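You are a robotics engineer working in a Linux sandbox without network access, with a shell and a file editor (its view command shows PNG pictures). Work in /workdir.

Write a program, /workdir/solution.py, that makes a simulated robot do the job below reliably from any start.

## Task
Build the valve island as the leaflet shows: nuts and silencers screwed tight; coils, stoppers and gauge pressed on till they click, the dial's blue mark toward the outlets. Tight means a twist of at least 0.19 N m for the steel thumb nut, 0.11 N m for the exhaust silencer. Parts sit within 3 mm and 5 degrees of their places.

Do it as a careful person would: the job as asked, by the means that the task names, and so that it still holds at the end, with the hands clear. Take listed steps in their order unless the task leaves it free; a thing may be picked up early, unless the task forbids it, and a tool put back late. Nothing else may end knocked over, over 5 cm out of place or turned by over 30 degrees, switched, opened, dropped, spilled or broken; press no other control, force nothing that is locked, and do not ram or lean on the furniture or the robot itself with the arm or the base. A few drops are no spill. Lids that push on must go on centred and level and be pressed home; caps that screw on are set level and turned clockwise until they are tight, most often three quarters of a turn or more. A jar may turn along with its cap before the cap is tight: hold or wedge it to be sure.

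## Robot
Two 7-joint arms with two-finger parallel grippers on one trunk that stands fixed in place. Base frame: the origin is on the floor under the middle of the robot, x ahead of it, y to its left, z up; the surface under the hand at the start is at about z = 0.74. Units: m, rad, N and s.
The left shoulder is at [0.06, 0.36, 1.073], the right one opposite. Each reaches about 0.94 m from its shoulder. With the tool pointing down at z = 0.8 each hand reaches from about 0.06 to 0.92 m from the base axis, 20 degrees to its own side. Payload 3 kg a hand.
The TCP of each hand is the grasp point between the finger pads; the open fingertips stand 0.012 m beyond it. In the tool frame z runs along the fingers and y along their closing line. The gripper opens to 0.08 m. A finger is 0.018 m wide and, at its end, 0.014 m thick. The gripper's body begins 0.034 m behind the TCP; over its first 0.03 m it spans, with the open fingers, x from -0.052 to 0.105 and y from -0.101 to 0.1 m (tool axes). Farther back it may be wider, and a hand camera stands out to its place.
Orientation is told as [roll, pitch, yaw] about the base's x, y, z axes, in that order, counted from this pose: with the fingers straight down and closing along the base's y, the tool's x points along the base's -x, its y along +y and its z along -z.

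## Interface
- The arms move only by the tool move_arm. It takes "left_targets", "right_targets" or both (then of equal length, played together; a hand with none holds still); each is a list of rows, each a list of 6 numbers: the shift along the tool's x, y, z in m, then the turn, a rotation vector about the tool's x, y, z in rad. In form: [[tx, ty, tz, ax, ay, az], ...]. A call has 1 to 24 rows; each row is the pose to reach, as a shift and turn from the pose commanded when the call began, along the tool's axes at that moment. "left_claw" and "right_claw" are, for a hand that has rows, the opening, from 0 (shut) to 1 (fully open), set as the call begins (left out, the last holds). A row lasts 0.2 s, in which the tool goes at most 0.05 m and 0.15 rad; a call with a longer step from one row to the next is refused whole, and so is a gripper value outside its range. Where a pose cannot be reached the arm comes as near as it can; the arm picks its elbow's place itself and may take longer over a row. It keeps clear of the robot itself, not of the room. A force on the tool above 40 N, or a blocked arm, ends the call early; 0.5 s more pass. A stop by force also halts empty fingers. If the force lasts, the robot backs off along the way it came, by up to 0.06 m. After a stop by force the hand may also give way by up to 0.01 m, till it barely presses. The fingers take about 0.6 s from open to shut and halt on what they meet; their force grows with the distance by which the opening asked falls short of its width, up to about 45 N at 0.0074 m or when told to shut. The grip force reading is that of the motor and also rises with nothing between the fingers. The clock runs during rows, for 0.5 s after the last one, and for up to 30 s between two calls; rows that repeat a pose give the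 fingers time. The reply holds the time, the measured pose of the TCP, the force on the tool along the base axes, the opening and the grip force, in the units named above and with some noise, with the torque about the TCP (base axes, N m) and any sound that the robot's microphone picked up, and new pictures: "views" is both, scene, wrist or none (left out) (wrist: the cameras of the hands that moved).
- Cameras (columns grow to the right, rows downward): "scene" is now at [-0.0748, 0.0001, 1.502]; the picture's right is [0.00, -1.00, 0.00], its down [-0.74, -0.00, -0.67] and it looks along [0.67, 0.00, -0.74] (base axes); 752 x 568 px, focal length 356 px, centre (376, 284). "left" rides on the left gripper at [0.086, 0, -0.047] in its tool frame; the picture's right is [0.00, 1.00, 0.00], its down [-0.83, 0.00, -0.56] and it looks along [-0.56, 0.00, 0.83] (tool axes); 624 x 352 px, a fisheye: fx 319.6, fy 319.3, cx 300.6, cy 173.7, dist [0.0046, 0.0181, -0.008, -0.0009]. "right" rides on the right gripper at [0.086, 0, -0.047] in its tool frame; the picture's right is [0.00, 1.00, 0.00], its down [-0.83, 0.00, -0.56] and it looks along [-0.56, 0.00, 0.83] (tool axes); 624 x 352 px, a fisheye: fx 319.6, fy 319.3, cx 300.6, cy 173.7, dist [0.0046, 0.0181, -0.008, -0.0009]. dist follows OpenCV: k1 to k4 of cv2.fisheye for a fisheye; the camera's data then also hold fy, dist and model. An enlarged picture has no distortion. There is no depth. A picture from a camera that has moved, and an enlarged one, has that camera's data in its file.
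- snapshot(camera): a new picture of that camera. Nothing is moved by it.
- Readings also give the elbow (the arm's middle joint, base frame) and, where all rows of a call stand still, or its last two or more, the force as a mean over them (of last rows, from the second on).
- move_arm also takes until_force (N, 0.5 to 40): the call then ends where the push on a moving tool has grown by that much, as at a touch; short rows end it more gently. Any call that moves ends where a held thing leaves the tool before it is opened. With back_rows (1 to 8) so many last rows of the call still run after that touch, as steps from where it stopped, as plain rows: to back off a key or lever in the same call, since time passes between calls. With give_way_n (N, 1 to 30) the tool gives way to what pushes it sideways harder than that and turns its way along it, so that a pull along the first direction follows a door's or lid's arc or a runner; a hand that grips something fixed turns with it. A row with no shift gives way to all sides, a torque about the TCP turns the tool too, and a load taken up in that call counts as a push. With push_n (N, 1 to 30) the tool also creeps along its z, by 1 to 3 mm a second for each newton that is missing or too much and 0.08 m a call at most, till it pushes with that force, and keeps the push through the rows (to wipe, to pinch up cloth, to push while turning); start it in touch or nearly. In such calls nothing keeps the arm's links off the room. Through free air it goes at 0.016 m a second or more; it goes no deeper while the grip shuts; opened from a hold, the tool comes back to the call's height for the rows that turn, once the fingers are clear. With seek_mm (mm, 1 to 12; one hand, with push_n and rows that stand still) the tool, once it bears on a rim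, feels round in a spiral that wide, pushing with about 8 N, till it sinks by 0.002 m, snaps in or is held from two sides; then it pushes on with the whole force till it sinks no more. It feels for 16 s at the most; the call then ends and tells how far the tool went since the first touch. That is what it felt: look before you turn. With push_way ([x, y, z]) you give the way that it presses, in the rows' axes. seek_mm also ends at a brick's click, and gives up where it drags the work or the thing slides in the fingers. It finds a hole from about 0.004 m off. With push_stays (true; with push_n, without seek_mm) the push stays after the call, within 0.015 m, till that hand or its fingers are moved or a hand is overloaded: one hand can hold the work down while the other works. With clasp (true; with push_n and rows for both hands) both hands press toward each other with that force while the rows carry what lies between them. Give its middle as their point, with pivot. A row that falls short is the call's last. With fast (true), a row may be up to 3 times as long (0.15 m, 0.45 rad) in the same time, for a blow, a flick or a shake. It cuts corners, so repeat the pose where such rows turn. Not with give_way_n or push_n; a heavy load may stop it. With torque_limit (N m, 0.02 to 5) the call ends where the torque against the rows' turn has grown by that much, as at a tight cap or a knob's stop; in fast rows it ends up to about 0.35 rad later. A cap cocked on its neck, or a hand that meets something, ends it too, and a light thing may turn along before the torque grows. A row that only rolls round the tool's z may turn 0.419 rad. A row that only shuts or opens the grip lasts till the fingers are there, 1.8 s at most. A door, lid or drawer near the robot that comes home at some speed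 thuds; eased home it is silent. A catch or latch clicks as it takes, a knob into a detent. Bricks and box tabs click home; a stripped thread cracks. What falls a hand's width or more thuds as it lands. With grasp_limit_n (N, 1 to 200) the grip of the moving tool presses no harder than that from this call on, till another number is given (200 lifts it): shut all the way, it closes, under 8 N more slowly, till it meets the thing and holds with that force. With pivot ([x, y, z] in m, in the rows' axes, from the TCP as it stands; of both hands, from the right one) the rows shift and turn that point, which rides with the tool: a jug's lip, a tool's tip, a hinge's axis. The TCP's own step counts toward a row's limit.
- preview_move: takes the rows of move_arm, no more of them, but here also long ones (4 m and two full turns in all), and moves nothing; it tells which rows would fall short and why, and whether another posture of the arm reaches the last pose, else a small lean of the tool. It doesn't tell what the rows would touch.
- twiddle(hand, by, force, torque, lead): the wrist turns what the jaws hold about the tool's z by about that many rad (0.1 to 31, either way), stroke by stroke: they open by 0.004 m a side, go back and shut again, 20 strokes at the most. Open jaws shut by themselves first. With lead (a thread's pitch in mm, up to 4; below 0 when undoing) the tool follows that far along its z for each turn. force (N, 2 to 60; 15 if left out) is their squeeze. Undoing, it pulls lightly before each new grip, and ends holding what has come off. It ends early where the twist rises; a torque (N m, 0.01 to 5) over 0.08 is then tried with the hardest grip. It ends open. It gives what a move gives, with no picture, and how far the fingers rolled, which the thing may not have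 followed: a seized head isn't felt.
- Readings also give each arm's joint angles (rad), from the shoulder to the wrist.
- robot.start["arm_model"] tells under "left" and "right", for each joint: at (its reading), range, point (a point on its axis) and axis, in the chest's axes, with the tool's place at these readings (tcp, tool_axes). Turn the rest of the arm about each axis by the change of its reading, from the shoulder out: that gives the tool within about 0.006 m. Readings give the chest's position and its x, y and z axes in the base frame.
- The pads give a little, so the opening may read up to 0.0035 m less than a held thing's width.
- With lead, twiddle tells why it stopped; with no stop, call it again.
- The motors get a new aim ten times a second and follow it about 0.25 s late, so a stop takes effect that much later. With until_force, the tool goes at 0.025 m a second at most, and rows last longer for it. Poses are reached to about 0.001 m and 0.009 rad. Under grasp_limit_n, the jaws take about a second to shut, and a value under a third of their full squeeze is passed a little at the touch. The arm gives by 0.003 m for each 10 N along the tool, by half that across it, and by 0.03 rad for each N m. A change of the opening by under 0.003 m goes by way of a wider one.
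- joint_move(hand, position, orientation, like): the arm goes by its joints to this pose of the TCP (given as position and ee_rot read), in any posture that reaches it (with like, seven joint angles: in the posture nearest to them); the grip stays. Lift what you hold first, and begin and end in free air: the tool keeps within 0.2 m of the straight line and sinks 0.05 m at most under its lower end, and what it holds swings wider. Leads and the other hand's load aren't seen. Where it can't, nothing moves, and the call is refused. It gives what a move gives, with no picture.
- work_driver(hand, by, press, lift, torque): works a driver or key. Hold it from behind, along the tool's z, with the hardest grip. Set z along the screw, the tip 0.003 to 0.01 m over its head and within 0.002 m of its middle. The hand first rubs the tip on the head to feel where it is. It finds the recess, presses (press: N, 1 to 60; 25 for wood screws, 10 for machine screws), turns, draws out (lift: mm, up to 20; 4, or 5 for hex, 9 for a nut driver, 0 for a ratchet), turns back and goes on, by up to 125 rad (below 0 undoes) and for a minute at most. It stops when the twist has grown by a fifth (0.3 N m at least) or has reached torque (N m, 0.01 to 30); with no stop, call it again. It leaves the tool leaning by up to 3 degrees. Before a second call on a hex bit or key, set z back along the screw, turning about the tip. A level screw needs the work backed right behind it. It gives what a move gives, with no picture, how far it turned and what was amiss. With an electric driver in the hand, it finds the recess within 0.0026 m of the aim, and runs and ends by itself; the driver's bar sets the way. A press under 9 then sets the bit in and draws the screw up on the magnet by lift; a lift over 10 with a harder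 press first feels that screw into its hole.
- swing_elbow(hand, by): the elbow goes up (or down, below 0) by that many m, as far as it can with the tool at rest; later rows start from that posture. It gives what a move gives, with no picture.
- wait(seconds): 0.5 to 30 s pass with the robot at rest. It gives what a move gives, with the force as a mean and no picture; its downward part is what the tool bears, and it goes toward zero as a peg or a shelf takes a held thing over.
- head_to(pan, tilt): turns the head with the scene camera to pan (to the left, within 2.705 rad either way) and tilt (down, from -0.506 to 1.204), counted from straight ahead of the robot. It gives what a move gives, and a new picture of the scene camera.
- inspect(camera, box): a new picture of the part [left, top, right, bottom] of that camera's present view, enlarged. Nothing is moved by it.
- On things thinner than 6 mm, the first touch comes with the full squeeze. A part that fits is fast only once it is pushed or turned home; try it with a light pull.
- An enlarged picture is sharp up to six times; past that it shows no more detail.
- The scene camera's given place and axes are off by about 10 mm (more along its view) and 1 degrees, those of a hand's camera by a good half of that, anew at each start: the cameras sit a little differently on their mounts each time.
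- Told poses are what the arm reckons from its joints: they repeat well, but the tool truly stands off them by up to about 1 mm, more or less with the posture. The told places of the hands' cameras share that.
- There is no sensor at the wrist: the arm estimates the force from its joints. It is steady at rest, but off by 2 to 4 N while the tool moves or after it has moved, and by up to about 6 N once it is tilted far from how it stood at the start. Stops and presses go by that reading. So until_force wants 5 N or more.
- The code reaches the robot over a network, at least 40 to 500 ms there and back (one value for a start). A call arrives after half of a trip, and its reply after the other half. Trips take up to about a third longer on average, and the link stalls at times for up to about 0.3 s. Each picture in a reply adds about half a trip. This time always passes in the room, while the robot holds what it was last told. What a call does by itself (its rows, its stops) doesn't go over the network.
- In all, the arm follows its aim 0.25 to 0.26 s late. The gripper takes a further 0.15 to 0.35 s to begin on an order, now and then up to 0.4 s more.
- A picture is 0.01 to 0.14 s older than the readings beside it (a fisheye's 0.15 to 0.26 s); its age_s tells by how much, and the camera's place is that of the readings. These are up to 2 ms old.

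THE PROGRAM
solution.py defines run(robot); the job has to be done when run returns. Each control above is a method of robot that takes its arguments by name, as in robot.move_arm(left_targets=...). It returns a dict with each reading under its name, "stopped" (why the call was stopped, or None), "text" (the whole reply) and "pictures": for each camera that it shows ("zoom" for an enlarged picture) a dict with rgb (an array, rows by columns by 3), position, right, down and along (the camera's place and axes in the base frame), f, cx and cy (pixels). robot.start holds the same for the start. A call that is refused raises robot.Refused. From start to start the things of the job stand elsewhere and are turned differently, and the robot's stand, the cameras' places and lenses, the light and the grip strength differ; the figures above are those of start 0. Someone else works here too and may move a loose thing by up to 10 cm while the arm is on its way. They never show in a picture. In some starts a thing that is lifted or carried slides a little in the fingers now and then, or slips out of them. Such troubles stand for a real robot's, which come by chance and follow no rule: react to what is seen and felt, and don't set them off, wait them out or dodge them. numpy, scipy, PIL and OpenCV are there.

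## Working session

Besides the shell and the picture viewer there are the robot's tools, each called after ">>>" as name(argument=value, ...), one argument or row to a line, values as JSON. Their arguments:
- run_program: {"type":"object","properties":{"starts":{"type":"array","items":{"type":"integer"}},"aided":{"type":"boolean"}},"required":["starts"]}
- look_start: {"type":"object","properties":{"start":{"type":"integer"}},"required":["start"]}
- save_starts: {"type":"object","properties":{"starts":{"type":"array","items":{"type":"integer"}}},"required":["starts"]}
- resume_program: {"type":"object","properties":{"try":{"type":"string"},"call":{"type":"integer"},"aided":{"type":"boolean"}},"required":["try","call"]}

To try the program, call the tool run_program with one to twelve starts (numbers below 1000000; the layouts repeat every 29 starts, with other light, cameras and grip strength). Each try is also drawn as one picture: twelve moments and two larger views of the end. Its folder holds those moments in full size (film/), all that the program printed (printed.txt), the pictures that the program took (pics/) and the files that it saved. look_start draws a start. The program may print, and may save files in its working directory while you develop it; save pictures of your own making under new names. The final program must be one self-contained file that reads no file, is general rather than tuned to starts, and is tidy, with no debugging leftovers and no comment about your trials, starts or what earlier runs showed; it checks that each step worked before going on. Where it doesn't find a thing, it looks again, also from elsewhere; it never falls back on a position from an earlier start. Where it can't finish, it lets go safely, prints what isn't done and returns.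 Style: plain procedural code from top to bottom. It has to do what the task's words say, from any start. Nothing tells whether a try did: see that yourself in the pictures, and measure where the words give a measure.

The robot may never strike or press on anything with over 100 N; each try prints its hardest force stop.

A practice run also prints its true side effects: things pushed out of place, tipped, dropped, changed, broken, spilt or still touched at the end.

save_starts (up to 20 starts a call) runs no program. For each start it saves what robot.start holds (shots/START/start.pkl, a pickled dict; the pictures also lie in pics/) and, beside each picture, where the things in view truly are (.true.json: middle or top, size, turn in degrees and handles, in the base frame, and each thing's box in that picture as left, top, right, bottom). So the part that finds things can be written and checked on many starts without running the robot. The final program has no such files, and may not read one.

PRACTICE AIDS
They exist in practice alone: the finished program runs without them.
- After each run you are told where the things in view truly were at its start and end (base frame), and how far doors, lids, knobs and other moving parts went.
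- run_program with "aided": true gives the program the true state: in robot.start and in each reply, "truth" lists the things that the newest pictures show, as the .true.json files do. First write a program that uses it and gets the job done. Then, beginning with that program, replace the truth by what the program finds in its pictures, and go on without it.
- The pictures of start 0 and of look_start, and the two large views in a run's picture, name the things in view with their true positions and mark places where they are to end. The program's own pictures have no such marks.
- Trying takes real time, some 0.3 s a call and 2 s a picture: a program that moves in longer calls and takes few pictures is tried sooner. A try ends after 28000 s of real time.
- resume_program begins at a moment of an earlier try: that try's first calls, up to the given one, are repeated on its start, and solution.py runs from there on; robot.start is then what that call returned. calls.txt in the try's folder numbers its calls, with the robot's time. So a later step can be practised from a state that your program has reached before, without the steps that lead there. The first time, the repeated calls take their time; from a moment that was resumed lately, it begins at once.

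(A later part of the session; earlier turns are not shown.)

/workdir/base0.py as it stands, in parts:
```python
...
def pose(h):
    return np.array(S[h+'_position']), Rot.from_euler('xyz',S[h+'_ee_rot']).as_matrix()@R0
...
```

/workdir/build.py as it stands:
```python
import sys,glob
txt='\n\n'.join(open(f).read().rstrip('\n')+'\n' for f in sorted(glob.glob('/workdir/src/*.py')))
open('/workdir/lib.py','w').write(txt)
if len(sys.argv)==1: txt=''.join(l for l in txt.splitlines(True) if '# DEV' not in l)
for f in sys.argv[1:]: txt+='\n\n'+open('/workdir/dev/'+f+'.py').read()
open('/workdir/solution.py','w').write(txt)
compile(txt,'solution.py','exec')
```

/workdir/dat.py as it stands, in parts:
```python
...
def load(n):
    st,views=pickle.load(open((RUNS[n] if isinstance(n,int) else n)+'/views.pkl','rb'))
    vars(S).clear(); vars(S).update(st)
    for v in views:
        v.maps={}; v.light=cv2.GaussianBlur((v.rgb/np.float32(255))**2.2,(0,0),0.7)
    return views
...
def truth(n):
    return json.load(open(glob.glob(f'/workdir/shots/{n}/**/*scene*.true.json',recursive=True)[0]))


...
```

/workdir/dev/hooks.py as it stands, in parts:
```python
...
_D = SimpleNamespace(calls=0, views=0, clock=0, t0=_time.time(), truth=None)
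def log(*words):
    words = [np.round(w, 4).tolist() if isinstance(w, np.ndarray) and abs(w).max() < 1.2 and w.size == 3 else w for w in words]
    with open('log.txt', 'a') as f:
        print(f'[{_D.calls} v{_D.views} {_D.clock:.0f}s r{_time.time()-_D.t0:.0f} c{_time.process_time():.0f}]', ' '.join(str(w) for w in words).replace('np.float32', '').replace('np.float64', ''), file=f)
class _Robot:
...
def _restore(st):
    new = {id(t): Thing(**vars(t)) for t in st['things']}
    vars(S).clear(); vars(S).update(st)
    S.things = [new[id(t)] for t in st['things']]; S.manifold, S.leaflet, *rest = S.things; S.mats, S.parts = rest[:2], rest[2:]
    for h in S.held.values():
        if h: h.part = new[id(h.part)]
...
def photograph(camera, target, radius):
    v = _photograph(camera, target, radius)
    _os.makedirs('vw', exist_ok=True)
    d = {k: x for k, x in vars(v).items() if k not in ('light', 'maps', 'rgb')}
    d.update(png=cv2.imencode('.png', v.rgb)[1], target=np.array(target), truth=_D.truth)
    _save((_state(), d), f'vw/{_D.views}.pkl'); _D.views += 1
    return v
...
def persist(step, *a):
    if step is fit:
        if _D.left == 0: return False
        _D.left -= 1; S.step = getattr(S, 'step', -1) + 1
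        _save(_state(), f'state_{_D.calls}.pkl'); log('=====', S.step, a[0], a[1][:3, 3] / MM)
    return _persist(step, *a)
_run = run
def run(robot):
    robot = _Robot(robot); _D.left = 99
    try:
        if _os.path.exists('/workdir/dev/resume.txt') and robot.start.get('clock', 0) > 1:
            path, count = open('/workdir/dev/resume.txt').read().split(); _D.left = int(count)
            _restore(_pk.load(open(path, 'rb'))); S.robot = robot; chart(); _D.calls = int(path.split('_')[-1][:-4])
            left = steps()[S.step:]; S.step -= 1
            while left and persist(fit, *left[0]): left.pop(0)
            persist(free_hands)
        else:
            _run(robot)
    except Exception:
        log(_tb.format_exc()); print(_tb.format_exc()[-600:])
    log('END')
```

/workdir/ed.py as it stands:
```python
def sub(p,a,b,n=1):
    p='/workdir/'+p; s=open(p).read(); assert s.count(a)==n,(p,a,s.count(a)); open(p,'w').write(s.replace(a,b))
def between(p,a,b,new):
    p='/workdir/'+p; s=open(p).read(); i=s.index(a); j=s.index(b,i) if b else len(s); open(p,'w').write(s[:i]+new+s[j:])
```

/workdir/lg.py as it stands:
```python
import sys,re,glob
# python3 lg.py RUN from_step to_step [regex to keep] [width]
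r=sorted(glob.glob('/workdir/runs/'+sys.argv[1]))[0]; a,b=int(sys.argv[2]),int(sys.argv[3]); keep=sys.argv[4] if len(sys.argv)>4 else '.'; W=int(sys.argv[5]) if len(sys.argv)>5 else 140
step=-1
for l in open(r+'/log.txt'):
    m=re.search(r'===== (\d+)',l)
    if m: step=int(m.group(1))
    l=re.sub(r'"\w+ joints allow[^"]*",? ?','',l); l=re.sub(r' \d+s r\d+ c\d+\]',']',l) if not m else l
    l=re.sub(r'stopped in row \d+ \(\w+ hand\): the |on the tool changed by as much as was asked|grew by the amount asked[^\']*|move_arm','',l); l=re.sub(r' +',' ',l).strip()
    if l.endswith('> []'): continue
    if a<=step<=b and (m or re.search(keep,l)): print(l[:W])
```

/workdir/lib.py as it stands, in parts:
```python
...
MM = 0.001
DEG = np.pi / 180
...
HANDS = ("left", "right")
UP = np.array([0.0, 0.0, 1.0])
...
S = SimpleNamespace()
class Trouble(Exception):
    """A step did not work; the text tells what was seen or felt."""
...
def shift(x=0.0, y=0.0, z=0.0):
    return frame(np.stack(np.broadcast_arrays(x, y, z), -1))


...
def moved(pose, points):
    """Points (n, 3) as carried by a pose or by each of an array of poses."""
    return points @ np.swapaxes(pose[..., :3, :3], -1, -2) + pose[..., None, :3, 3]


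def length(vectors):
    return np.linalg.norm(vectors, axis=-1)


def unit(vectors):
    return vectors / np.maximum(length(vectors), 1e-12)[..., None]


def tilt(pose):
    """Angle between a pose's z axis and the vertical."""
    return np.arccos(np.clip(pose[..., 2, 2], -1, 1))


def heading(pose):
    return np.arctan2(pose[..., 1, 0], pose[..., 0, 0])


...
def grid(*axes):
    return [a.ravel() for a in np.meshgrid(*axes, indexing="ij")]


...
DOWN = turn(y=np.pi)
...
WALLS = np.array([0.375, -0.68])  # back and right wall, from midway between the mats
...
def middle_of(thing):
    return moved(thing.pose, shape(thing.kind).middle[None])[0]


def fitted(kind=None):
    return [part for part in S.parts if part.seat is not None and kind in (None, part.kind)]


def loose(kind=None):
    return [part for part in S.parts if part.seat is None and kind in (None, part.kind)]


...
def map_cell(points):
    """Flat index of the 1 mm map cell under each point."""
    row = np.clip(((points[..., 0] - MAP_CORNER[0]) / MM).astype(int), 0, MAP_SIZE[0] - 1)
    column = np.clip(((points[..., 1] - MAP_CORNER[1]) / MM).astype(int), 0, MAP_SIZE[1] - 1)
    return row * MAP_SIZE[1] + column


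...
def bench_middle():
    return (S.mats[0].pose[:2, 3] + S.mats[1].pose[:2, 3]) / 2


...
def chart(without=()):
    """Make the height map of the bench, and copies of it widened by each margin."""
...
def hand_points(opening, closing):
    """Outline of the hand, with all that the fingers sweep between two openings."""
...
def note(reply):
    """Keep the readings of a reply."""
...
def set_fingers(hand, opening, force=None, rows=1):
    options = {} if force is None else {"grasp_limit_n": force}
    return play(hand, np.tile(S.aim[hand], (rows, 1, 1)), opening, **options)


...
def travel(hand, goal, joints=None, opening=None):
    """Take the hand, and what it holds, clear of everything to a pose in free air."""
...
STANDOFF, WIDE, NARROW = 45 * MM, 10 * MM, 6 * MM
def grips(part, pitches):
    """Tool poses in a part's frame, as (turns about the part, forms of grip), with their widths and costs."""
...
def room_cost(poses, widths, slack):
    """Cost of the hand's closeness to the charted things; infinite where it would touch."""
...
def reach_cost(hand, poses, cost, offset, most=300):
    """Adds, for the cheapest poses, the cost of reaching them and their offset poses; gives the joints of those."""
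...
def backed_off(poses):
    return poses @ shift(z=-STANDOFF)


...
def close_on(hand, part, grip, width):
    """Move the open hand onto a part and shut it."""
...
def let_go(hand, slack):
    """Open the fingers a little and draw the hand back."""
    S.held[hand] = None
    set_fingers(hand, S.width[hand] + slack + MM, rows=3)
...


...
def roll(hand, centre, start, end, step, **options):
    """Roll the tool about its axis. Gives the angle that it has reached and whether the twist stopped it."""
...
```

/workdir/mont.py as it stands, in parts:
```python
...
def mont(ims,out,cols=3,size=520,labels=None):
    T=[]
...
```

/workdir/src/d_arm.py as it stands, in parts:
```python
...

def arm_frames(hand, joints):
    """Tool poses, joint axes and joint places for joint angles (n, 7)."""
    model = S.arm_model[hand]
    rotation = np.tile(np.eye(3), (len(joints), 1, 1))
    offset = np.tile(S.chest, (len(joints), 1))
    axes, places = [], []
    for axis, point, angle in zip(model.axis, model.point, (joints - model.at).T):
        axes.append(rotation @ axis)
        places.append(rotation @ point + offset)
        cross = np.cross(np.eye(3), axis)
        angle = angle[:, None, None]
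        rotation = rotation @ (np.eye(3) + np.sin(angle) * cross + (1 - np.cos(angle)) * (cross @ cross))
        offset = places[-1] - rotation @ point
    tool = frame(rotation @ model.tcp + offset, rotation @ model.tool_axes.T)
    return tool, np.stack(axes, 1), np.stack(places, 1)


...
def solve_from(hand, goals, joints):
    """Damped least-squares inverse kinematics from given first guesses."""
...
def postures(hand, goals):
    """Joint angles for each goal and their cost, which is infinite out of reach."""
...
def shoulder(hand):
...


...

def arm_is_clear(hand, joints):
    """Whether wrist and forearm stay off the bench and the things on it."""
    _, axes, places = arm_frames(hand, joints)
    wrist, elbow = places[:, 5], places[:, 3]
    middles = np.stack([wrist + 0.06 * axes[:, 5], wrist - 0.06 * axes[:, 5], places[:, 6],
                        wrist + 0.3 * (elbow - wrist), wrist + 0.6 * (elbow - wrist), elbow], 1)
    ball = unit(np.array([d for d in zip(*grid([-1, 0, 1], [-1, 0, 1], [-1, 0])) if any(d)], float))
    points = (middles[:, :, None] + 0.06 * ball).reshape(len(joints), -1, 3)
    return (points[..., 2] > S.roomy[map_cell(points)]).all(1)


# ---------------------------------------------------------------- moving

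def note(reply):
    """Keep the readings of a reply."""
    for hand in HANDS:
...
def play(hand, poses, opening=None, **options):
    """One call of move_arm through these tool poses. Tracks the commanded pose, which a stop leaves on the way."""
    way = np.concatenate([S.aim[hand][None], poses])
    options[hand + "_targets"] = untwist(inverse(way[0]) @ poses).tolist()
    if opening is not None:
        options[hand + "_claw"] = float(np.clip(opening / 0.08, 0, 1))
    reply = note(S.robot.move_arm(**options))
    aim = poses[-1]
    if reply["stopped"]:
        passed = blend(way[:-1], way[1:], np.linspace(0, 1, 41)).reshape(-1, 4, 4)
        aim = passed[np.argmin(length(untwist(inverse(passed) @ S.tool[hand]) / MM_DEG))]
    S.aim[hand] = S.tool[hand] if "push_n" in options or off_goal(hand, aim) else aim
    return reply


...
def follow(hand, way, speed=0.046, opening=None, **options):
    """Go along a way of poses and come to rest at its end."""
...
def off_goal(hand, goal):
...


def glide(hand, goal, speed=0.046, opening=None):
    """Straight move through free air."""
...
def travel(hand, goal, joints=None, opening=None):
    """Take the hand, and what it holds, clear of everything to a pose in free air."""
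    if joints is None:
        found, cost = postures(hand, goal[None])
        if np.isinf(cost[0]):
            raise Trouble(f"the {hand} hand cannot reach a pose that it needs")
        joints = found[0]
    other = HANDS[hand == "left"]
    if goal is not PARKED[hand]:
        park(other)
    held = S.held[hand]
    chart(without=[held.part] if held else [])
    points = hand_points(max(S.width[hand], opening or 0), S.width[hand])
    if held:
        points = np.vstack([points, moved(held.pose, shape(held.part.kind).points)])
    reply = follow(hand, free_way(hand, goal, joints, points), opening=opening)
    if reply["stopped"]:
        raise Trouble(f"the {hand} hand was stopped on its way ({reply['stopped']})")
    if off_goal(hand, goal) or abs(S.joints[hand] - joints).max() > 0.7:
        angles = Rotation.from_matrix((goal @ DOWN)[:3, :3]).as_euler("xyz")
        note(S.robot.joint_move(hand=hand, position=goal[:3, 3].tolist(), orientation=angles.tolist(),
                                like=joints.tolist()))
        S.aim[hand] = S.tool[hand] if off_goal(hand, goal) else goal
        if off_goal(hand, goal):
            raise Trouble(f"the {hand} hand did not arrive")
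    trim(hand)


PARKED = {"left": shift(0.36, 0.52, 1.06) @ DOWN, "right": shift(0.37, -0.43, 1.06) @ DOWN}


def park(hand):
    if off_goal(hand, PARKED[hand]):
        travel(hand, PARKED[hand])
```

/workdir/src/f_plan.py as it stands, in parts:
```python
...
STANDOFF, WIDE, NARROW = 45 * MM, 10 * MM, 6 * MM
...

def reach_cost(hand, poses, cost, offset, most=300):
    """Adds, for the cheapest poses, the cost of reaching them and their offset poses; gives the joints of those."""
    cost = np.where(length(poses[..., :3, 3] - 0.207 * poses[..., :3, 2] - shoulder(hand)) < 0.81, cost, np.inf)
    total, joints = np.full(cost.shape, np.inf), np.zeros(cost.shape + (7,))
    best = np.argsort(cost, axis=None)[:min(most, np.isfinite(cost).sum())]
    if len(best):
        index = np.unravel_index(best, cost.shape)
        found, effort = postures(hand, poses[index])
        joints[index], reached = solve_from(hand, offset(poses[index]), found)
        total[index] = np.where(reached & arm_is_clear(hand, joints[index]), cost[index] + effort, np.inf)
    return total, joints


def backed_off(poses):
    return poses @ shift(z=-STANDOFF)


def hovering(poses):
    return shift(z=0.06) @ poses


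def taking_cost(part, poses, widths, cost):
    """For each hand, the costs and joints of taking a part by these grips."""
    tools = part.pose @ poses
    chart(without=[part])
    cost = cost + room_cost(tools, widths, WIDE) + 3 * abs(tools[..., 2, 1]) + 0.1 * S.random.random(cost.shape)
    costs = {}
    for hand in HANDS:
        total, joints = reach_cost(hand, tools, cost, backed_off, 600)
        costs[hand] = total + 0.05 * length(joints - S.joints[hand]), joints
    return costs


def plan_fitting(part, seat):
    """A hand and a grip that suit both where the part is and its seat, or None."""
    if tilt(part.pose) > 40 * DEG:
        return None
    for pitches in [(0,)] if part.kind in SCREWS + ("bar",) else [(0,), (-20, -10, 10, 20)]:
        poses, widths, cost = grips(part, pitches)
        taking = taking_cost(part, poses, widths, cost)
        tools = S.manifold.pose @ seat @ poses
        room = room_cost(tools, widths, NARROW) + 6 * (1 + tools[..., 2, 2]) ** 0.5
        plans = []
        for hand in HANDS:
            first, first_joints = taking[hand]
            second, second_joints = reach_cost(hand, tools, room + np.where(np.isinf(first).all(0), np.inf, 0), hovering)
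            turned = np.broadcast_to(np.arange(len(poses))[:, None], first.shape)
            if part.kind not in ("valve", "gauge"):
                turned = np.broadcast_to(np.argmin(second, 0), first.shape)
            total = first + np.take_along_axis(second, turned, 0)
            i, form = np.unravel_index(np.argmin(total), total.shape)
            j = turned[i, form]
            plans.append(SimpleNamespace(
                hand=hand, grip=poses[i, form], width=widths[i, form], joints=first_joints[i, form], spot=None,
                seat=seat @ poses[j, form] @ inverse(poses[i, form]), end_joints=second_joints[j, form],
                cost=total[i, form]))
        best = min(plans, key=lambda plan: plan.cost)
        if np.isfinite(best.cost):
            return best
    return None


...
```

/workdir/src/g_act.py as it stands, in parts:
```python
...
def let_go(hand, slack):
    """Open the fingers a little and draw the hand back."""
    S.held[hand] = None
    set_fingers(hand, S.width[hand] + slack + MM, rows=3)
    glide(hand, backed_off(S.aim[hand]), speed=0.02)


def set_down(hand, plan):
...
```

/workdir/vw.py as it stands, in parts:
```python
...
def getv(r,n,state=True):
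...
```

```bash
cd /workdir; ls runs/011_start8/state*; cat > dev/exp1.py <<'E'
def _angle(kind, part):
    photograph('right', middle_of(part), 0.05)
    name = {'nut': 'steel thumb nut', 'silencer': 'exhaust silencer'}[kind]
    T = _D.truth['things'] if isinstance(_D.truth, dict) else _D.truth
    t = min([t for t in T if t['name'] == name], key=lambda t: length(np.array(t['centre']) - middle_of(part)))
    return t['yaw'], t['foot_top_z']
def run(robot):
    robot = _Robot(robot)
    _restore(_pk.load(open('/workdir/runs/011_start8/state_419.pkl', 'rb'))); S.robot = robot; chart(); hand = 'right'
    for part in (fitted('silencer')[0], min(fitted('nut'), key=lambda p: -p.seat[0, 3])):
        poses, widths, cost = grips(part, (0,)); chart(without=[part])
        room = room_cost(part.pose @ poses, widths, NARROW)
        cost = cost + room + 4 * np.isinf(room).mean(0) + sum(np.isinf(np.roll(room, k, 0)) for k in range(-4, 5)) / 4
        total, joints = reach_cost(hand, part.pose @ poses, cost, backed_off)
        best = np.unravel_index(np.argmin(total), cost.shape)
        travel(hand, backed_off(part.pose @ poses[best]), joints[best], widths[best] + NARROW)
        print(part.kind, _angle(part.kind, part), poses[best][2, 3])
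        close_on(hand, part, poses[best], widths[best]); centre, width = S.aim[hand], S.width[hand]; now = 0
        for limit in (.1, .15, .2, .25, .3, .35, .4, .5, .3, .25, .2):
            out = []
            for rep in range(2):
                now, _ = roll(hand, centre, now, -0.5 + 0.13 * rep, 0.41, opening=width + 7 * MM)
                now = roll(hand, centre, now, now + .1, .41)[0]
                set_fingers(hand, 0, force=200); w = S.width[hand]; start = now
                now, stop = roll(hand, centre, now, now + .7, .04, torque_limit=limit)
                out.append((round(now - start, 2), stop, round(w / MM, 1)))
            print(limit, out, _angle(part.kind, part))
        now, _ = roll(hand, centre, now, 0, 0.41, opening=width + 7 * MM)
        for tq in (.2, .3):
            r = note(robot.twiddle(hand=hand, by=1.0, torque=tq, lead=1.25)); S.aim[hand] = S.tool[hand]
            print([l for l in r['text'].split('\n') if not l.startswith(('clock', 'left_', 'right_', 'chest', 'head'))], _angle(part.kind, part))
        let_go(hand, NARROW)
E
python3 build.py hooks exp1
```

```text
runs/011_start8/state_150.pkl
runs/011_start8/state_176.pkl
runs/011_start8/state_236.pkl
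runs/011_start8/state_299.pkl
runs/011_start8/state_32.pkl
runs/011_start8/state_332.pkl
runs/011_start8/state_350.pkl
runs/011_start8/state_419.pkl
runs/011_start8/state_49.pkl
runs/011_start8/state_508.pkl
runs/011_start8/state_525.pkl
runs/011_start8/state_543.pkl
runs/011_start8/state_562.pkl
runs/011_start8/state_596.pkl
runs/011_start8/state_614.pkl
runs/011_start8/state_632.pkl
runs/011_start8/state_77.pkl
runs/011_start8/state_95.pkl
```

>>> resume_program(
  try="011_start8",
  call=419,
  aided=true,
)

```text
start 8: the program crashed; ended at 928 s after 2 calls; force stops 1, the hardest at 40 N; side effects: none; picture: runs/012_start8/film.png
truly, at the start (base frame, m): valve manifold middle [0.675, -0.121, 0.778], turned -89.0 degrees; solenoid valve middle [0.452, 0.088, 0.763], turned -32.0 degrees; solenoid valve middle [0.768, 0.151, 0.771], turned -29.0 degrees; solenoid valve middle [0.658, 0.351, 0.763], turned 91.0 degrees; solenoid valve middle [0.744, 0.072, 0.771], turned -27.0 degrees; clamp bar middle [0.531, 0.236, 0.752], turned -171.0 degrees; valve coil middle [0.795, -0.016, 0.752], turned 138.0 degrees; valve coil middle [0.522, 0.006, 0.752], turned -172.0 degrees; valve coil middle [0.684, 0.145, 0.76], turned -136.0 degrees; valve coil middle [0.73, 0.228, 0.76], turned 97.0 degrees; steel thumb nut middle [0.725, -0.57, 0.752], turned -157.0 degrees; exhaust silencer middle [0.785, -0.272, 0.768], turned -79.0 degrees; blanking stopper middle [0.684, -0.472, 0.761], turned -113.0 degrees; steel thumb nut middle [0.531, -0.213, 0.752], turned 132.0 degrees; exhaust silencer middle [0.607, -0.355, 0.768], turned -162.0 degrees; blanking stopper middle [0.543, -0.379, 0.761], turned 27.0 degrees
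truly, at the end (base frame, m): valve manifold middle [0.68, -0.107, 0.778], turned -92.0 degrees; solenoid valve middle [0.713, -0.047, 0.789], turned -92.0 degrees; solenoid valve middle [0.711, -0.127, 0.789], turned -92.0 degrees; solenoid valve middle [0.712, -0.087, 0.789], turned -92.0 degrees; solenoid valve middle [0.71, -0.167, 0.789], turned -92.0 degrees; clamp bar middle [0.698, -0.107, 0.8], turned 88.0 degrees; valve coil middle [0.795, -0.016, 0.752], turned 138.0 degrees; valve coil middle [0.522, 0.006, 0.752], turned -172.0 degrees; valve coil middle [0.684, 0.145, 0.76], turned -136.0 degrees; valve coil middle [0.73, 0.228, 0.76], turned 97.0 degrees; steel thumb nut middle [0.694, -0.209, 0.816], turned 109.0 degrees; exhaust silencer middle [0.763, -0.251, 0.751], turned 170.0 degrees; blanking stopper middle [0.707, -0.455, 0.756], turned -53.0 degrees; steel thumb nut middle [0.701, -0.005, 0.817], turned -91.0 degrees; exhaust silencer middle [0.653, -0.344, 0.759], turned 0.0 degrees; blanking stopper middle [0.544, -0.377, 0.755], turned -49.0 degrees
Traceback (most recent call last):
  File "solution.py", line 2014, in run
    travel(hand, backed_off(part.pose @ poses[best]), joints[best], widths[best] + NARROW)
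    ~~~~~~^^^^^^^^^^^^^^^^^^^^^^^^^^^^^^^^^^^^^^^^^^^^^^^^^^^^^^^^^^^^^^^^^^^^^^^^^^^^^^^^
  File "solution.py", line 1156, in travel
    raise Trouble(f"the {hand} hand did not arrive")
<run_path>.Trouble: the right hand did not arrive
```

```bash
cd /workdir; ls runs/011_start6/vw | sort -n | tail -1; cat > t23.py <<'E'
from vw import *
v=getv('011_start6',27); part=loose('valve')[0]; print(middle_of(part),heading(part.pose)/DEG,tilt(part.pose)/DEG,S.leaflet.pose[:3,3],bench_middle(),bench_middle()+WALLS)
for t in loose():
    if t.pose is not None and length(middle_of(t)-middle_of(part))<.2: print(t.kind,middle_of(t).round(3))
pitches=np.arange(-60,61,5); poses,widths,cost=grips(part,pitches); print(poses.shape)
tools=part.pose@poses; chart(without=[part]); room=room_cost(tools,widths,WIDE); print('room',np.isfinite(room).sum())
tot,_=reach_cost('left',tools,cost,backed_off,6000); print('reach',np.isfinite(tot).sum(),'both',np.isfinite(tot+room).sum())
ok=np.isfinite(tot); print(np.unique((np.arccos(-tools[ok][:,2,2])/DEG).round(),return_counts=True))
ok=np.isfinite(tot+room); print(np.unique((np.arccos(-tools[ok][:,2,2])/DEG).round(),return_counts=True))
mont([v.rgb,getv('011_start6',26,False).rgb],'v/m.png',2,600,['',''])
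E
python3 t23.py
```

```text
47.pkl
[0.93 0.28 0.76] 99.8556291232567 1.2074182697257333e-06 [ 0.83 -0.04  0.74] [ 0.67 -0.1 ] [ 1.04 -0.78]
valve [0.93 0.28 0.76]
coil [0.86 0.22 0.75]
(4, 943, 4, 4)
room 717
reach 514 both 0
(array([25., 30., 35., 40., 45., 50., 55., 60.]), array([ 8, 52, 76, 78, 82, 84, 80, 54]))
(array([], dtype=float64), array([], dtype=int64))
```

```bash
cd /workdir; cat >> t23.py <<'E'
for wo in ([],[S.leaflet],[t for t in loose('coil')]):
    chart(without=[part]+wo); room=room_cost(tools,widths,WIDE); print([t.kind for t in wo][:1],np.isfinite(tot+room).sum())
chart(without=[part]); ok=np.isfinite(tot); import collections; C=collections.Counter()
for T,w in zip(tools[ok],widths[ok]):
    P=hand_points(w+WIDE,w); W=moved(shift(z=-1.2*MM)@T,P); bad=W[:,2]-S.widened[0][map_cell(W)]<.7*MM
    if bad.any():
        k=np.flatnonzero(bad)[0]; C[round(np.arccos(-T[2,2])/DEG),round(w*1e3),tuple((W[k]*100).round().astype(int).tolist()),tuple((P[k]*1e3).round().astype(int).tolist())]+=1
    else: C['free',round(np.arccos(-T[2,2])/DEG)]+=1
for k,c in C.most_common(12): print(k,c)
E
python3 t23.py | tail -15
```

```text
[] 0
['leaflet'] 96
['coil'] 0
(60, 24, (89, 17, 77), (-17, 101, -52)) 12
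(45, 24, (89, 17, 79), (-17, 101, -52)) 9
(60, 24, (89, 17, 78), (-17, 101, -52)) 9
(30, 24, (88, 16, 81), (-32, 104, -78)) 8
(35, 24, (88, 16, 81), (-32, 104, -78)) 8
(45, 24, (87, 16, 80), (-32, 104, -78)) 8
(50, 24, (89, 17, 78), (-17, 101, -52)) 8
(55, 24, (89, 17, 78), (-17, 101, -52)) 8
(45, 24, (87, 16, 79), (-32, 104, -78)) 6
(50, 24, (89, 17, 79), (-17, 101, -52)) 6
(50, 24, (93, 29, 74), (9, 12, 12)) 6
(45, 24, (93, 29, 74), (9, 12, 12)) 6
```

View /workdir/v/m.png

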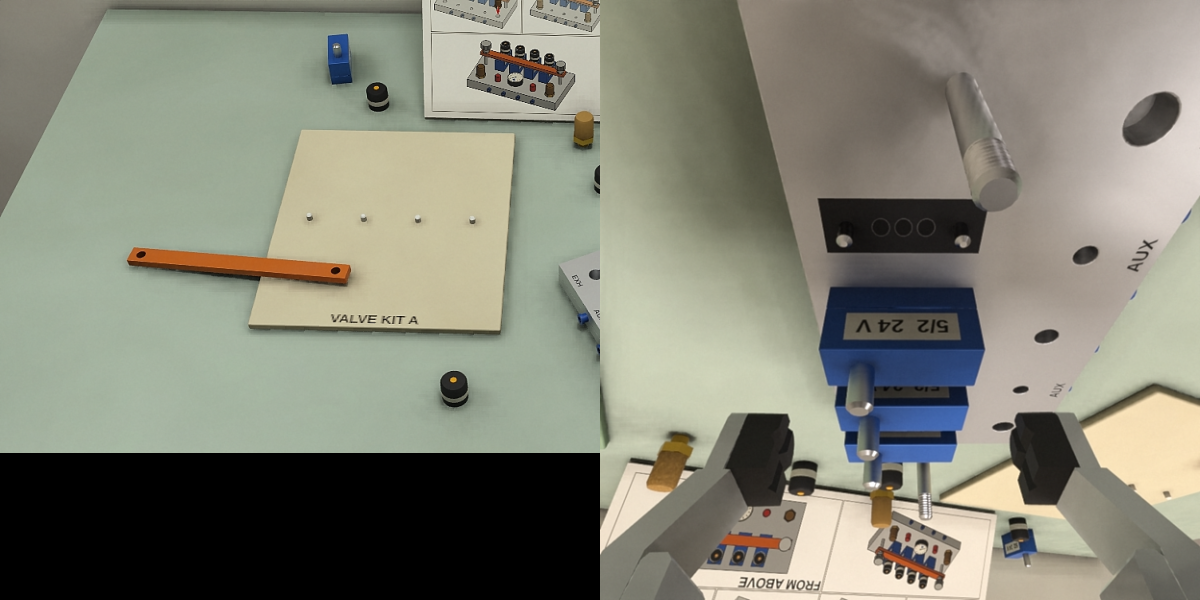

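```bash
cd /workdir; python3 - <<'E'
from ed import *
d='src/d_arm.py'
sub(d,'''    aim = poses[-1]
    if reply["stopped"]:
''','''    aim, stop = poses[-1], reply["stopped"] or ""
    if stop:
''')
sub(d,'''if "push_n" in options or off_goal(hand, aim) else aim''','''if "push_n" in options or "measured" in stop or off_goal(hand, aim) else aim''')
between(d,'def arm_is_clear','# -----','''def arm_is_clear(hand, joints):
    """Whether wrist and forearm stay off the bench, the things on it and the other, parked hand."""
    tool, axes, places = arm_frames(hand, joints)
    wrist, elbow = places[:, 5], places[:, 3]
    middles = np.stack([wrist + 0.06 * axes[:, 5], wrist - 0.06 * axes[:, 5], places[:, 6],
                        wrist + 0.3 * (elbow - wrist), wrist + 0.6 * (elbow - wrist), elbow], 1)
    ball = unit(np.array([d for d in zip(*grid([-1, 0, 1], [-1, 0, 1], [-1, 0])) if any(d)], float))
    points = (middles[:, :, None] + 0.06 * ball).reshape(len(joints), -1, 3)
    own = np.concatenate([middles, moved(tool, np.outer([-0.06], UP))], 1)
    parked = moved(PARKED[other_hand(hand)], np.outer([-0.04, -0.2], UP))
    apart = length(own[:, :, None] - parked).min((1, 2)) > 0.3
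    return apart & (points[..., 2] > S.roomy[map_cell(points)]).all(1)


''')
sub(d,'''    other = HANDS[hand == "left"]
    if goal is not PARKED[hand]:
        park(other)
''','''    if goal is not PARKED[hand]:
        park(other_hand(hand))
''')
sub(d,'''PARKED = {"left": shift(0.36, 0.52, 1.06) @ DOWN, "right": shift(0.37, -0.43, 1.06) @ DOWN}


''','')
sub(d,'''def arm_frames(''','''PARKED = {"left": shift(0.36, 0.52, 1.06) @ DOWN, "right": shift(0.37, -0.43, 1.06) @ DOWN}


def other_hand(hand):
    return HANDS[hand == "left"]


def arm_frames(''')
f='src/f_plan.py'
between(f,'def reach_cost','def taking_cost','''def backed_off(poses):
    return poses @ shift(z=-STANDOFF)


def hovering(poses):
    return shift(z=0.06) @ poses


def reach_cost(hand, poses, cost, offset, most=300):
    """Adds, for the cheapest poses, the cost of reaching them and of leaving them both ways.

    Also gives the joints for the offset, which is backed_off or hovering.
    """
    cost = np.where(length(poses[..., :3, 3] - 0.207 * poses[..., :3, 2] - shoulder(hand)) < 0.81, cost, np.inf)
    cost = cost + 4 * np.maximum(-poses[..., 1, 3] * np.sign(shoulder(hand)[1]), 0)
    total, joints = np.full(cost.shape, np.inf), np.zeros(cost.shape + (7,))
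    best = np.argsort(cost, axis=None)[:min(most, np.isfinite(cost).sum())]
    if len(best):
        index = np.unravel_index(best, cost.shape)
        found, effort = postures(hand, poses[index])
        for leaving in sorted((backed_off, hovering), key=lambda way: way is offset):
            joints[index], reached = solve_from(hand, leaving(poses[index]), found)
            effort = np.where(reached & arm_is_clear(hand, joints[index]), effort, np.inf)
        total[index] = cost[index] + effort
    return total, joints


''')
sub(f,"6 * (1 + tools[..., 2, 2]) ** 0.5","6 * abs(1 + tools[..., 2, 2]) ** 0.5")
g='src/g_act.py'
sub(g,'''    set_fingers(hand, S.width[hand] + slack + MM, rows=3)
    glide(hand, backed_off(S.aim[hand]), speed=0.02)
''','''    set_fingers(hand, S.width[hand] + slack + MM, rows=3)
    if follow(hand, backed_off(S.aim[hand])[None], 0.02)["stopped"]:
        raise Trouble(f"the {hand} hand was stopped as it drew back")
''')
sub('dev/hooks.py',"    log('END')","    import resource; log('END', resource.getrusage(0).ru_maxrss // 1000, 'MB')")
sub('dev/hooks.py',"        if _D.left == 0: return False\n","")
sub('dev/hooks.py',"a[1][:3, 3] / MM)\n","a[1][:3, 3] / MM)\n        if _D.left < 0: return False\n")
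sub('dev/hooks.py',"_D.left = 99","_D.left = globals().get('_LIMIT', 99)")
E
echo "_LIMIT = 0" > dev/only0.py; python3 build.py hooks only0
```

```text
(no output)
```

>>> run_program(
  starts=[11,14,15,17,18,19],
)

```text
start 11: the program ran to its end; ended at 61 s after 31 calls; force stops 0; side effects: none; picture: runs/013_start11/film.png
truly, at the start (base frame, m): valve manifold middle [0.578, -0.048, 0.778], turned -17.0 degrees; solenoid valve middle [0.795, 0.313, 0.771], turned -79.0 degrees; solenoid valve middle [0.587, 0.099, 0.763], turned -173.0 degrees; solenoid valve middle [0.737, 0.098, 0.763], turned -166.0 degrees; solenoid valve middle [0.463, 0.315, 0.763], turned -162.0 degrees; clamp bar middle [0.592, 0.285, 0.752], turned -90.0 degrees; valve coil middle [0.864, 0.407, 0.752], turned -28.0 degrees; valve coil middle [0.63, 0.294, 0.76], turned -57.0 degrees; valve coil middle [0.709, 0.446, 0.752], turned 120.0 degrees; valve coil middle [0.544, 0.375, 0.76], turned -120.0 degrees; steel thumb nut middle [0.641, -0.241, 0.76], turned 16.0 degrees; exhaust silencer middle [0.635, 0.122, 0.76], turned 164.0 degrees; blanking stopper middle [0.818, -0.394, 0.753], turned 158.0 degrees; steel thumb nut middle [0.52, -0.181, 0.752], turned -107.0 degrees; exhaust silencer middle [0.827, -0.287, 0.76], turned -48.0 degrees; blanking stopper middle [0.692, -0.389, 0.761], turned -65.0 degrees
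truly, at the end (base frame, m): valve manifold middle [0.578, -0.048, 0.778], turned -17.0 degrees; solenoid valve middle [0.795, 0.313, 0.771], turned -79.0 degrees; solenoid valve middle [0.587, 0.099, 0.763], turned -173.0 degrees; solenoid valve middle [0.737, 0.098, 0.763], turned -166.0 degrees; solenoid valve middle [0.463, 0.315, 0.763], turned -162.0 degrees; clamp bar middle [0.592, 0.285, 0.752], turned -90.0 degrees; valve coil middle [0.864, 0.407, 0.752], turned -28.0 degrees; valve coil middle [0.63, 0.294, 0.76], turned -57.0 degrees; valve coil middle [0.709, 0.446, 0.752], turned 120.0 degrees; valve coil middle [0.544, 0.375, 0.76], turned -120.0 degrees; steel thumb nut middle [0.641, -0.241, 0.76], turned 16.0 degrees; exhaust silencer middle [0.635, 0.122, 0.76], turned 164.0 degrees; blanking stopper middle [0.818, -0.394, 0.753], turned 158.0 degrees; steel thumb nut middle [0.52, -0.181, 0.752], turned -107.0 degrees; exhaust silencer middle [0.827, -0.287, 0.76], turned -48.0 degrees; blanking stopper middle [0.692, -0.389, 0.761], turned -65.0 degrees
Not done: valve, valve, valve, valve, bar, nut, nut, nut, nut, silencer, silencer, coil, coil, coil, coil, stopper, stopper, gauge

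start 14: the program ran to its end; ended at 66 s after 32 calls; force stops 0; side effects: none; picture: runs/013_start14/film.png
truly, at the start (base frame, m): valve manifold middle [0.683, -0.121, 0.778], turned -90.0 degrees; solenoid valve middle [0.86, 0.174, 0.763], turned 88.0 degrees; solenoid valve middle [0.602, 0.149, 0.771], turned -171.0 degrees; solenoid valve middle [0.592, 0.372, 0.763], turned 168.0 degrees; solenoid valve middle [0.724, 0.071, 0.771], turned 75.0 degrees; clamp bar middle [0.499, 0.08, 0.75], turned 8.0 degrees; valve coil middle [0.576, 0.218, 0.76], turned 111.0 degrees; valve coil middle [0.68, 0.129, 0.76], turned -106.0 degrees; valve coil middle [0.541, 0.276, 0.76], turned 23.0 degrees; valve coil middle [0.574, -0.053, 0.752], turned -52.0 degrees; steel thumb nut middle [0.698, -0.331, 0.76], turned -146.0 degrees; exhaust silencer middle [0.517, -0.051, 0.76], turned 10.0 degrees; blanking stopper middle [0.548, -0.375, 0.761], turned -33.0 degrees; steel thumb nut middle [0.768, -0.273, 0.76], turned -3.0 degrees; exhaust silencer middle [0.807, -0.322, 0.768], turned 20.0 degrees; blanking stopper middle [0.61, -0.27, 0.761], turned 136.0 degrees
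truly, at the end (base frame, m): valve manifold middle [0.683, -0.121, 0.778], turned -90.0 degrees; solenoid valve middle [0.86, 0.174, 0.763], turned 88.0 degrees; solenoid valve middle [0.602, 0.149, 0.771], turned -171.0 degrees; solenoid valve middle [0.592, 0.372, 0.763], turned 168.0 degrees; solenoid valve middle [0.724, 0.071, 0.771], turned 75.0 degrees; clamp bar middle [0.499, 0.08, 0.75], turned 8.0 degrees; valve coil middle [0.576, 0.218, 0.76], turned 111.0 degrees; valve coil middle [0.68, 0.129, 0.76], turned -106.0 degrees; valve coil middle [0.541, 0.276, 0.76], turned 23.0 degrees; valve coil middle [0.574, -0.053, 0.752], turned -52.0 degrees; steel thumb nut middle [0.698, -0.331, 0.76], turned -146.0 degrees; exhaust silencer middle [0.517, -0.051, 0.76], turned 10.0 degrees; blanking stopper middle [0.548, -0.375, 0.761], turned -33.0 degrees; steel thumb nut middle [0.768, -0.273, 0.76], turned -3.0 degrees; exhaust silencer middle [0.807, -0.322, 0.768], turned 20.0 degrees; blanking stopper middle [0.61, -0.27, 0.761], turned 136.0 degrees
Not done: valve, valve, valve, valve, bar, nut, nut, nut, nut, silencer, silencer, coil, coil, coil, coil, stopper, stopper, gauge

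start 15: the program ran to its end; ended at 60 s after 32 calls; force stops 0; side effects: none; picture: runs/013_start15/film.png
truly, at the start (base frame, m): valve manifold middle [0.478, -0.025, 0.778], turned 176.0 degrees; solenoid valve middle [0.787, 0.427, 0.768], turned 37.0 degrees; solenoid valve middle [0.874, 0.313, 0.763], turned -30.0 degrees; solenoid valve middle [0.699, -0.066, 0.763], turned 53.0 degrees; solenoid valve middle [0.601, 0.215, 0.771], turned -70.0 degrees; clamp bar middle [0.54, 0.329, 0.752], turned 30.0 degrees; valve coil middle [0.533, 0.179, 0.76], turned -104.0 degrees; valve coil middle [0.66, 0.106, 0.752], turned -23.0 degrees; valve coil middle [0.651, 0.013, 0.752], turned 169.0 degrees; valve coil middle [0.553, 0.104, 0.752], turned -130.0 degrees; steel thumb nut middle [0.674, -0.143, 0.752], turned 95.0 degrees; exhaust silencer middle [0.738, -0.139, 0.76], turned 128.0 degrees; blanking stopper middle [0.737, 0.093, 0.753], turned -146.0 degrees; steel thumb nut middle [0.845, -0.299, 0.752], turned -102.0 degrees; exhaust silencer middle [0.611, -0.408, 0.768], turned 68.0 degrees; blanking stopper middle [0.791, -0.079, 0.753], turned -98.0 degrees
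truly, at the end (base frame, m): valve manifold middle [0.478, -0.025, 0.778], turned 176.0 degrees; solenoid valve middle [0.787, 0.427, 0.768], turned 37.0 degrees; solenoid valve middle [0.874, 0.313, 0.763], turned -30.0 degrees; solenoid valve middle [0.699, -0.066, 0.763], turned 53.0 degrees; solenoid valve middle [0.601, 0.215, 0.771], turned -70.0 degrees; clamp bar middle [0.54, 0.329, 0.752], turned 30.0 degrees; valve coil middle [0.533, 0.179, 0.76], turned -104.0 degrees; valve coil middle [0.66, 0.106, 0.752], turned -23.0 degrees; valve coil middle [0.651, 0.013, 0.752], turned 169.0 degrees; valve coil middle [0.553, 0.104, 0.752], turned -130.0 degrees; steel thumb nut middle [0.674, -0.143, 0.752], turned 95.0 degrees; exhaust silencer middle [0.738, -0.139, 0.76], turned 128.0 degrees; blanking stopper middle [0.737, 0.093, 0.753], turned -146.0 degrees; steel thumb nut middle [0.845, -0.299, 0.752], turned -102.0 degrees; exhaust silencer middle [0.611, -0.408, 0.768], turned 68.0 degrees; blanking stopper middle [0.791, -0.079, 0.753], turned -98.0 degrees
Not done: valve, valve, valve, valve, bar, nut, nut, nut, nut, silencer, silencer, coil, coil, coil, coil, stopper, stopper, gauge

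start 17: the program ran to its end; ended at 130 s after 39 calls; force stops 0; side effects: none; picture: runs/013_start17/film.png
truly, at the start (base frame, m): valve manifold middle [0.562, 0.022, 0.778], turned -144.0 degrees; solenoid valve middle [0.733, 0.3, 0.771], turned 129.0 degrees; solenoid valve middle [0.549, 0.368, 0.771], turned -178.0 degrees; solenoid valve middle [0.533, 0.229, 0.771], turned 122.0 degrees; solenoid valve middle [0.759, 0.008, 0.763], turned 4.0 degrees; clamp bar middle [0.641, 0.306, 0.752], turned 91.0 degrees; valve coil middle [0.843, 0.381, 0.752], turned -91.0 degrees; valve coil middle [0.745, 0.149, 0.752], turned 148.0 degrees; valve coil middle [0.805, 0.289, 0.76], turned -151.0 degrees; valve coil middle [0.757, 0.456, 0.752], turned 133.0 degrees; steel thumb nut middle [0.573, -0.361, 0.76], turned 14.0 degrees; exhaust silencer middle [0.771, 0.083, 0.76], turned 96.0 degrees; blanking stopper middle [0.832, -0.429, 0.753], turned -143.0 degrees; steel thumb nut middle [0.733, -0.267, 0.76], turned -155.0 degrees; exhaust silencer middle [0.801, -0.242, 0.768], turned 52.0 degrees; blanking stopper middle [0.737, -0.068, 0.753], turned 21.0 degrees
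truly, at the end (base frame, m): valve manifold middle [0.562, 0.022, 0.778], turned -144.0 degrees; solenoid valve middle [0.733, 0.3, 0.771], turned 129.0 degrees; solenoid valve middle [0.549, 0.368, 0.771], turned -178.0 degrees; solenoid valve middle [0.533, 0.229, 0.771], turned 122.0 degrees; solenoid valve middle [0.759, 0.008, 0.763], turned 4.0 degrees; clamp bar middle [0.641, 0.306, 0.752], turned 91.0 degrees; valve coil middle [0.843, 0.381, 0.752], turned -91.0 degrees; valve coil middle [0.745, 0.149, 0.752], turned 148.0 degrees; valve coil middle [0.805, 0.289, 0.76], turned -151.0 degrees; valve coil middle [0.757, 0.456, 0.752], turned 133.0 degrees; steel thumb nut middle [0.573, -0.361, 0.76], turned 14.0 degrees; exhaust silencer middle [0.771, 0.083, 0.76], turned 96.0 degrees; blanking stopper middle [0.832, -0.429, 0.753], turned -143.0 degrees; steel thumb nut middle [0.733, -0.267, 0.76], turned -155.0 degrees; exhaust silencer middle [0.801, -0.242, 0.768], turned 52.0 degrees; blanking stopper middle [0.737, -0.068, 0.753], turned 21.0 degrees
Not done: valve, valve, valve, valve, bar, nut, nut, nut, nut, silencer, silencer, coil, coil, coil, coil, stopper, stopper, gauge

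start 18: the program ran to its end; ended at 64 s after 31 calls; force stops 0; side effects: none; picture: runs/013_start18/film.png
truly, at the start (base frame, m): valve manifold middle [0.677, 0.05, 0.778], turned -90.0 degrees; solenoid valve middle [0.688, 0.452, 0.771], turned -144.0 degrees; solenoid valve middle [0.946, 0.334, 0.763], turned 149.0 degrees; solenoid valve middle [0.777, 0.266, 0.771], turned -133.0 degrees; solenoid valve middle [0.87, 0.347, 0.763], turned 139.0 degrees; clamp bar middle [0.605, 0.297, 0.752], turned -104.0 degrees; valve coil middle [0.539, 0.251, 0.76], turned 149.0 degrees; valve coil middle [0.568, 0.135, 0.752], turned 65.0 degrees; valve coil middle [0.798, 0.48, 0.752], turned -174.0 degrees; valve coil middle [0.733, 0.358, 0.76], turned -114.0 degrees; steel thumb nut middle [0.884, -0.218, 0.752], turned 101.0 degrees; exhaust silencer middle [0.795, 0.092, 0.76], turned -128.0 degrees; blanking stopper middle [0.773, 0.001, 0.753], turned 136.0 degrees; steel thumb nut middle [0.846, -0.35, 0.752], turned 171.0 degrees; exhaust silencer middle [0.802, -0.049, 0.76], turned 132.0 degrees; blanking stopper middle [0.579, -0.086, 0.753], turned -175.0 degrees
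truly, at the end (base frame, m): valve manifold middle [0.677, 0.05, 0.778], turned -90.0 degrees; solenoid valve middle [0.688, 0.452, 0.771], turned -144.0 degrees; solenoid valve middle [0.946, 0.334, 0.763], turned 149.0 degrees; solenoid valve middle [0.777, 0.266, 0.771], turned -133.0 degrees; solenoid valve middle [0.87, 0.347, 0.763], turned 139.0 degrees; clamp bar middle [0.605, 0.297, 0.752], turned -104.0 degrees; valve coil middle [0.539, 0.251, 0.76], turned 149.0 degrees; valve coil middle [0.568, 0.135, 0.752], turned 65.0 degrees; valve coil middle [0.798, 0.48, 0.752], turned -174.0 degrees; valve coil middle [0.733, 0.358, 0.76], turned -114.0 degrees; steel thumb nut middle [0.884, -0.218, 0.752], turned 101.0 degrees; exhaust silencer middle [0.795, 0.092, 0.76], turned -128.0 degrees; blanking stopper middle [0.773, 0.001, 0.753], turned 136.0 degrees; steel thumb nut middle [0.846, -0.35, 0.752], turned 171.0 degrees; exhaust silencer middle [0.802, -0.049, 0.76], turned 132.0 degrees; blanking stopper middle [0.579, -0.086, 0.753], turned -175.0 degrees
Not done: valve, valve, valve, valve, bar, nut, nut, nut, nut, silencer, silencer, coil, coil, coil, coil, stopper, stopper, gauge

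start 19: the program ran to its end; ended at 63 s after 32 calls; force stops 0; side effects: none; picture: runs/013_start19/film.png
truly, at the start (base frame, m): valve manifold middle [0.678, -0.1, 0.778], turned -90.0 degrees; solenoid valve middle [0.768, 0.357, 0.763], turned -104.0 degrees; solenoid valve middle [0.918, 0.166, 0.763], turned 160.0 degrees; solenoid valve middle [0.49, 0.029, 0.763], turned 47.0 degrees; solenoid valve middle [0.76, 0.212, 0.771], turned -58.0 degrees; clamp bar middle [0.564, 0.241, 0.752], turned -71.0 degrees; valve coil middle [0.67, 0.07, 0.76], turned 128.0 degrees; valve coil middle [0.692, 0.117, 0.76], turned 26.0 degrees; valve coil middle [0.918, 0.257, 0.752], turned 62.0 degrees; valve coil middle [0.81, -0.028, 0.752], turned -120.0 degrees; steel thumb nut middle [0.547, -0.07, 0.752], turned 43.0 degrees; exhaust silencer middle [0.619, -0.443, 0.768], turned 63.0 degrees; blanking stopper middle [0.715, -0.427, 0.761], turned 48.0 degrees; steel thumb nut middle [0.526, -0.231, 0.752], turned 58.0 degrees; exhaust silencer middle [0.779, -0.105, 0.76], turned 180.0 degrees; blanking stopper middle [0.574, -0.434, 0.761], turned -120.0 degrees
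truly, at the end (base frame, m): valve manifold middle [0.678, -0.1, 0.778], turned -90.0 degrees; solenoid valve middle [0.768, 0.357, 0.763], turned -104.0 degrees; solenoid valve middle [0.918, 0.166, 0.763], turned 160.0 degrees; solenoid valve middle [0.49, 0.029, 0.763], turned 47.0 degrees; solenoid valve middle [0.76, 0.212, 0.771], turned -58.0 degrees; clamp bar middle [0.564, 0.241, 0.752], turned -71.0 degrees; valve coil middle [0.67, 0.07, 0.76], turned 128.0 degrees; valve coil middle [0.692, 0.117, 0.76], turned 26.0 degrees; valve coil middle [0.918, 0.257, 0.752], turned 62.0 degrees; valve coil middle [0.81, -0.028, 0.752], turned -120.0 degrees; steel thumb nut middle [0.547, -0.07, 0.752], turned 43.0 degrees; exhaust silencer middle [0.619, -0.443, 0.768], turned 63.0 degrees; blanking stopper middle [0.715, -0.427, 0.761], turned 48.0 degrees; steel thumb nut middle [0.526, -0.231, 0.752], turned 58.0 degrees; exhaust silencer middle [0.779, -0.105, 0.76], turned 180.0 degrees; blanking stopper middle [0.574, -0.434, 0.761], turned -120.0 degrees
Not done: valve, valve, valve, valve, bar, nut, nut, nut, nut, silencer, silencer, coil, coil, coil, coil, stopper, stopper, gauge
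```

```bash
cd /workdir; for r in runs/013*; do echo $r $(stat -c %y $r/vw/0.pkl | cut -c12-19) $(tail -1 $r/log.txt) $(grep -c TROUBLE $r/log.txt); done
```

```text
runs/013_start11 13:06:40 [31 v15 60s r174 c45] END 442 MB 0
runs/013_start14 13:07:11 [32 v15 65s r177 c51] END 465 MB 0
runs/013_start15 13:06:41 [32 v15 60s r176 c46] END 461 MB 0
runs/013_start17 13:06:41 [39 v18 130s r256 c73] END 457 MB 0
runs/013_start18 13:06:37 [31 v15 64s r189 c51] END 451 MB 0
runs/013_start19 13:07:06 [32 v15 62s r172 c48] END 445 MB 0
```

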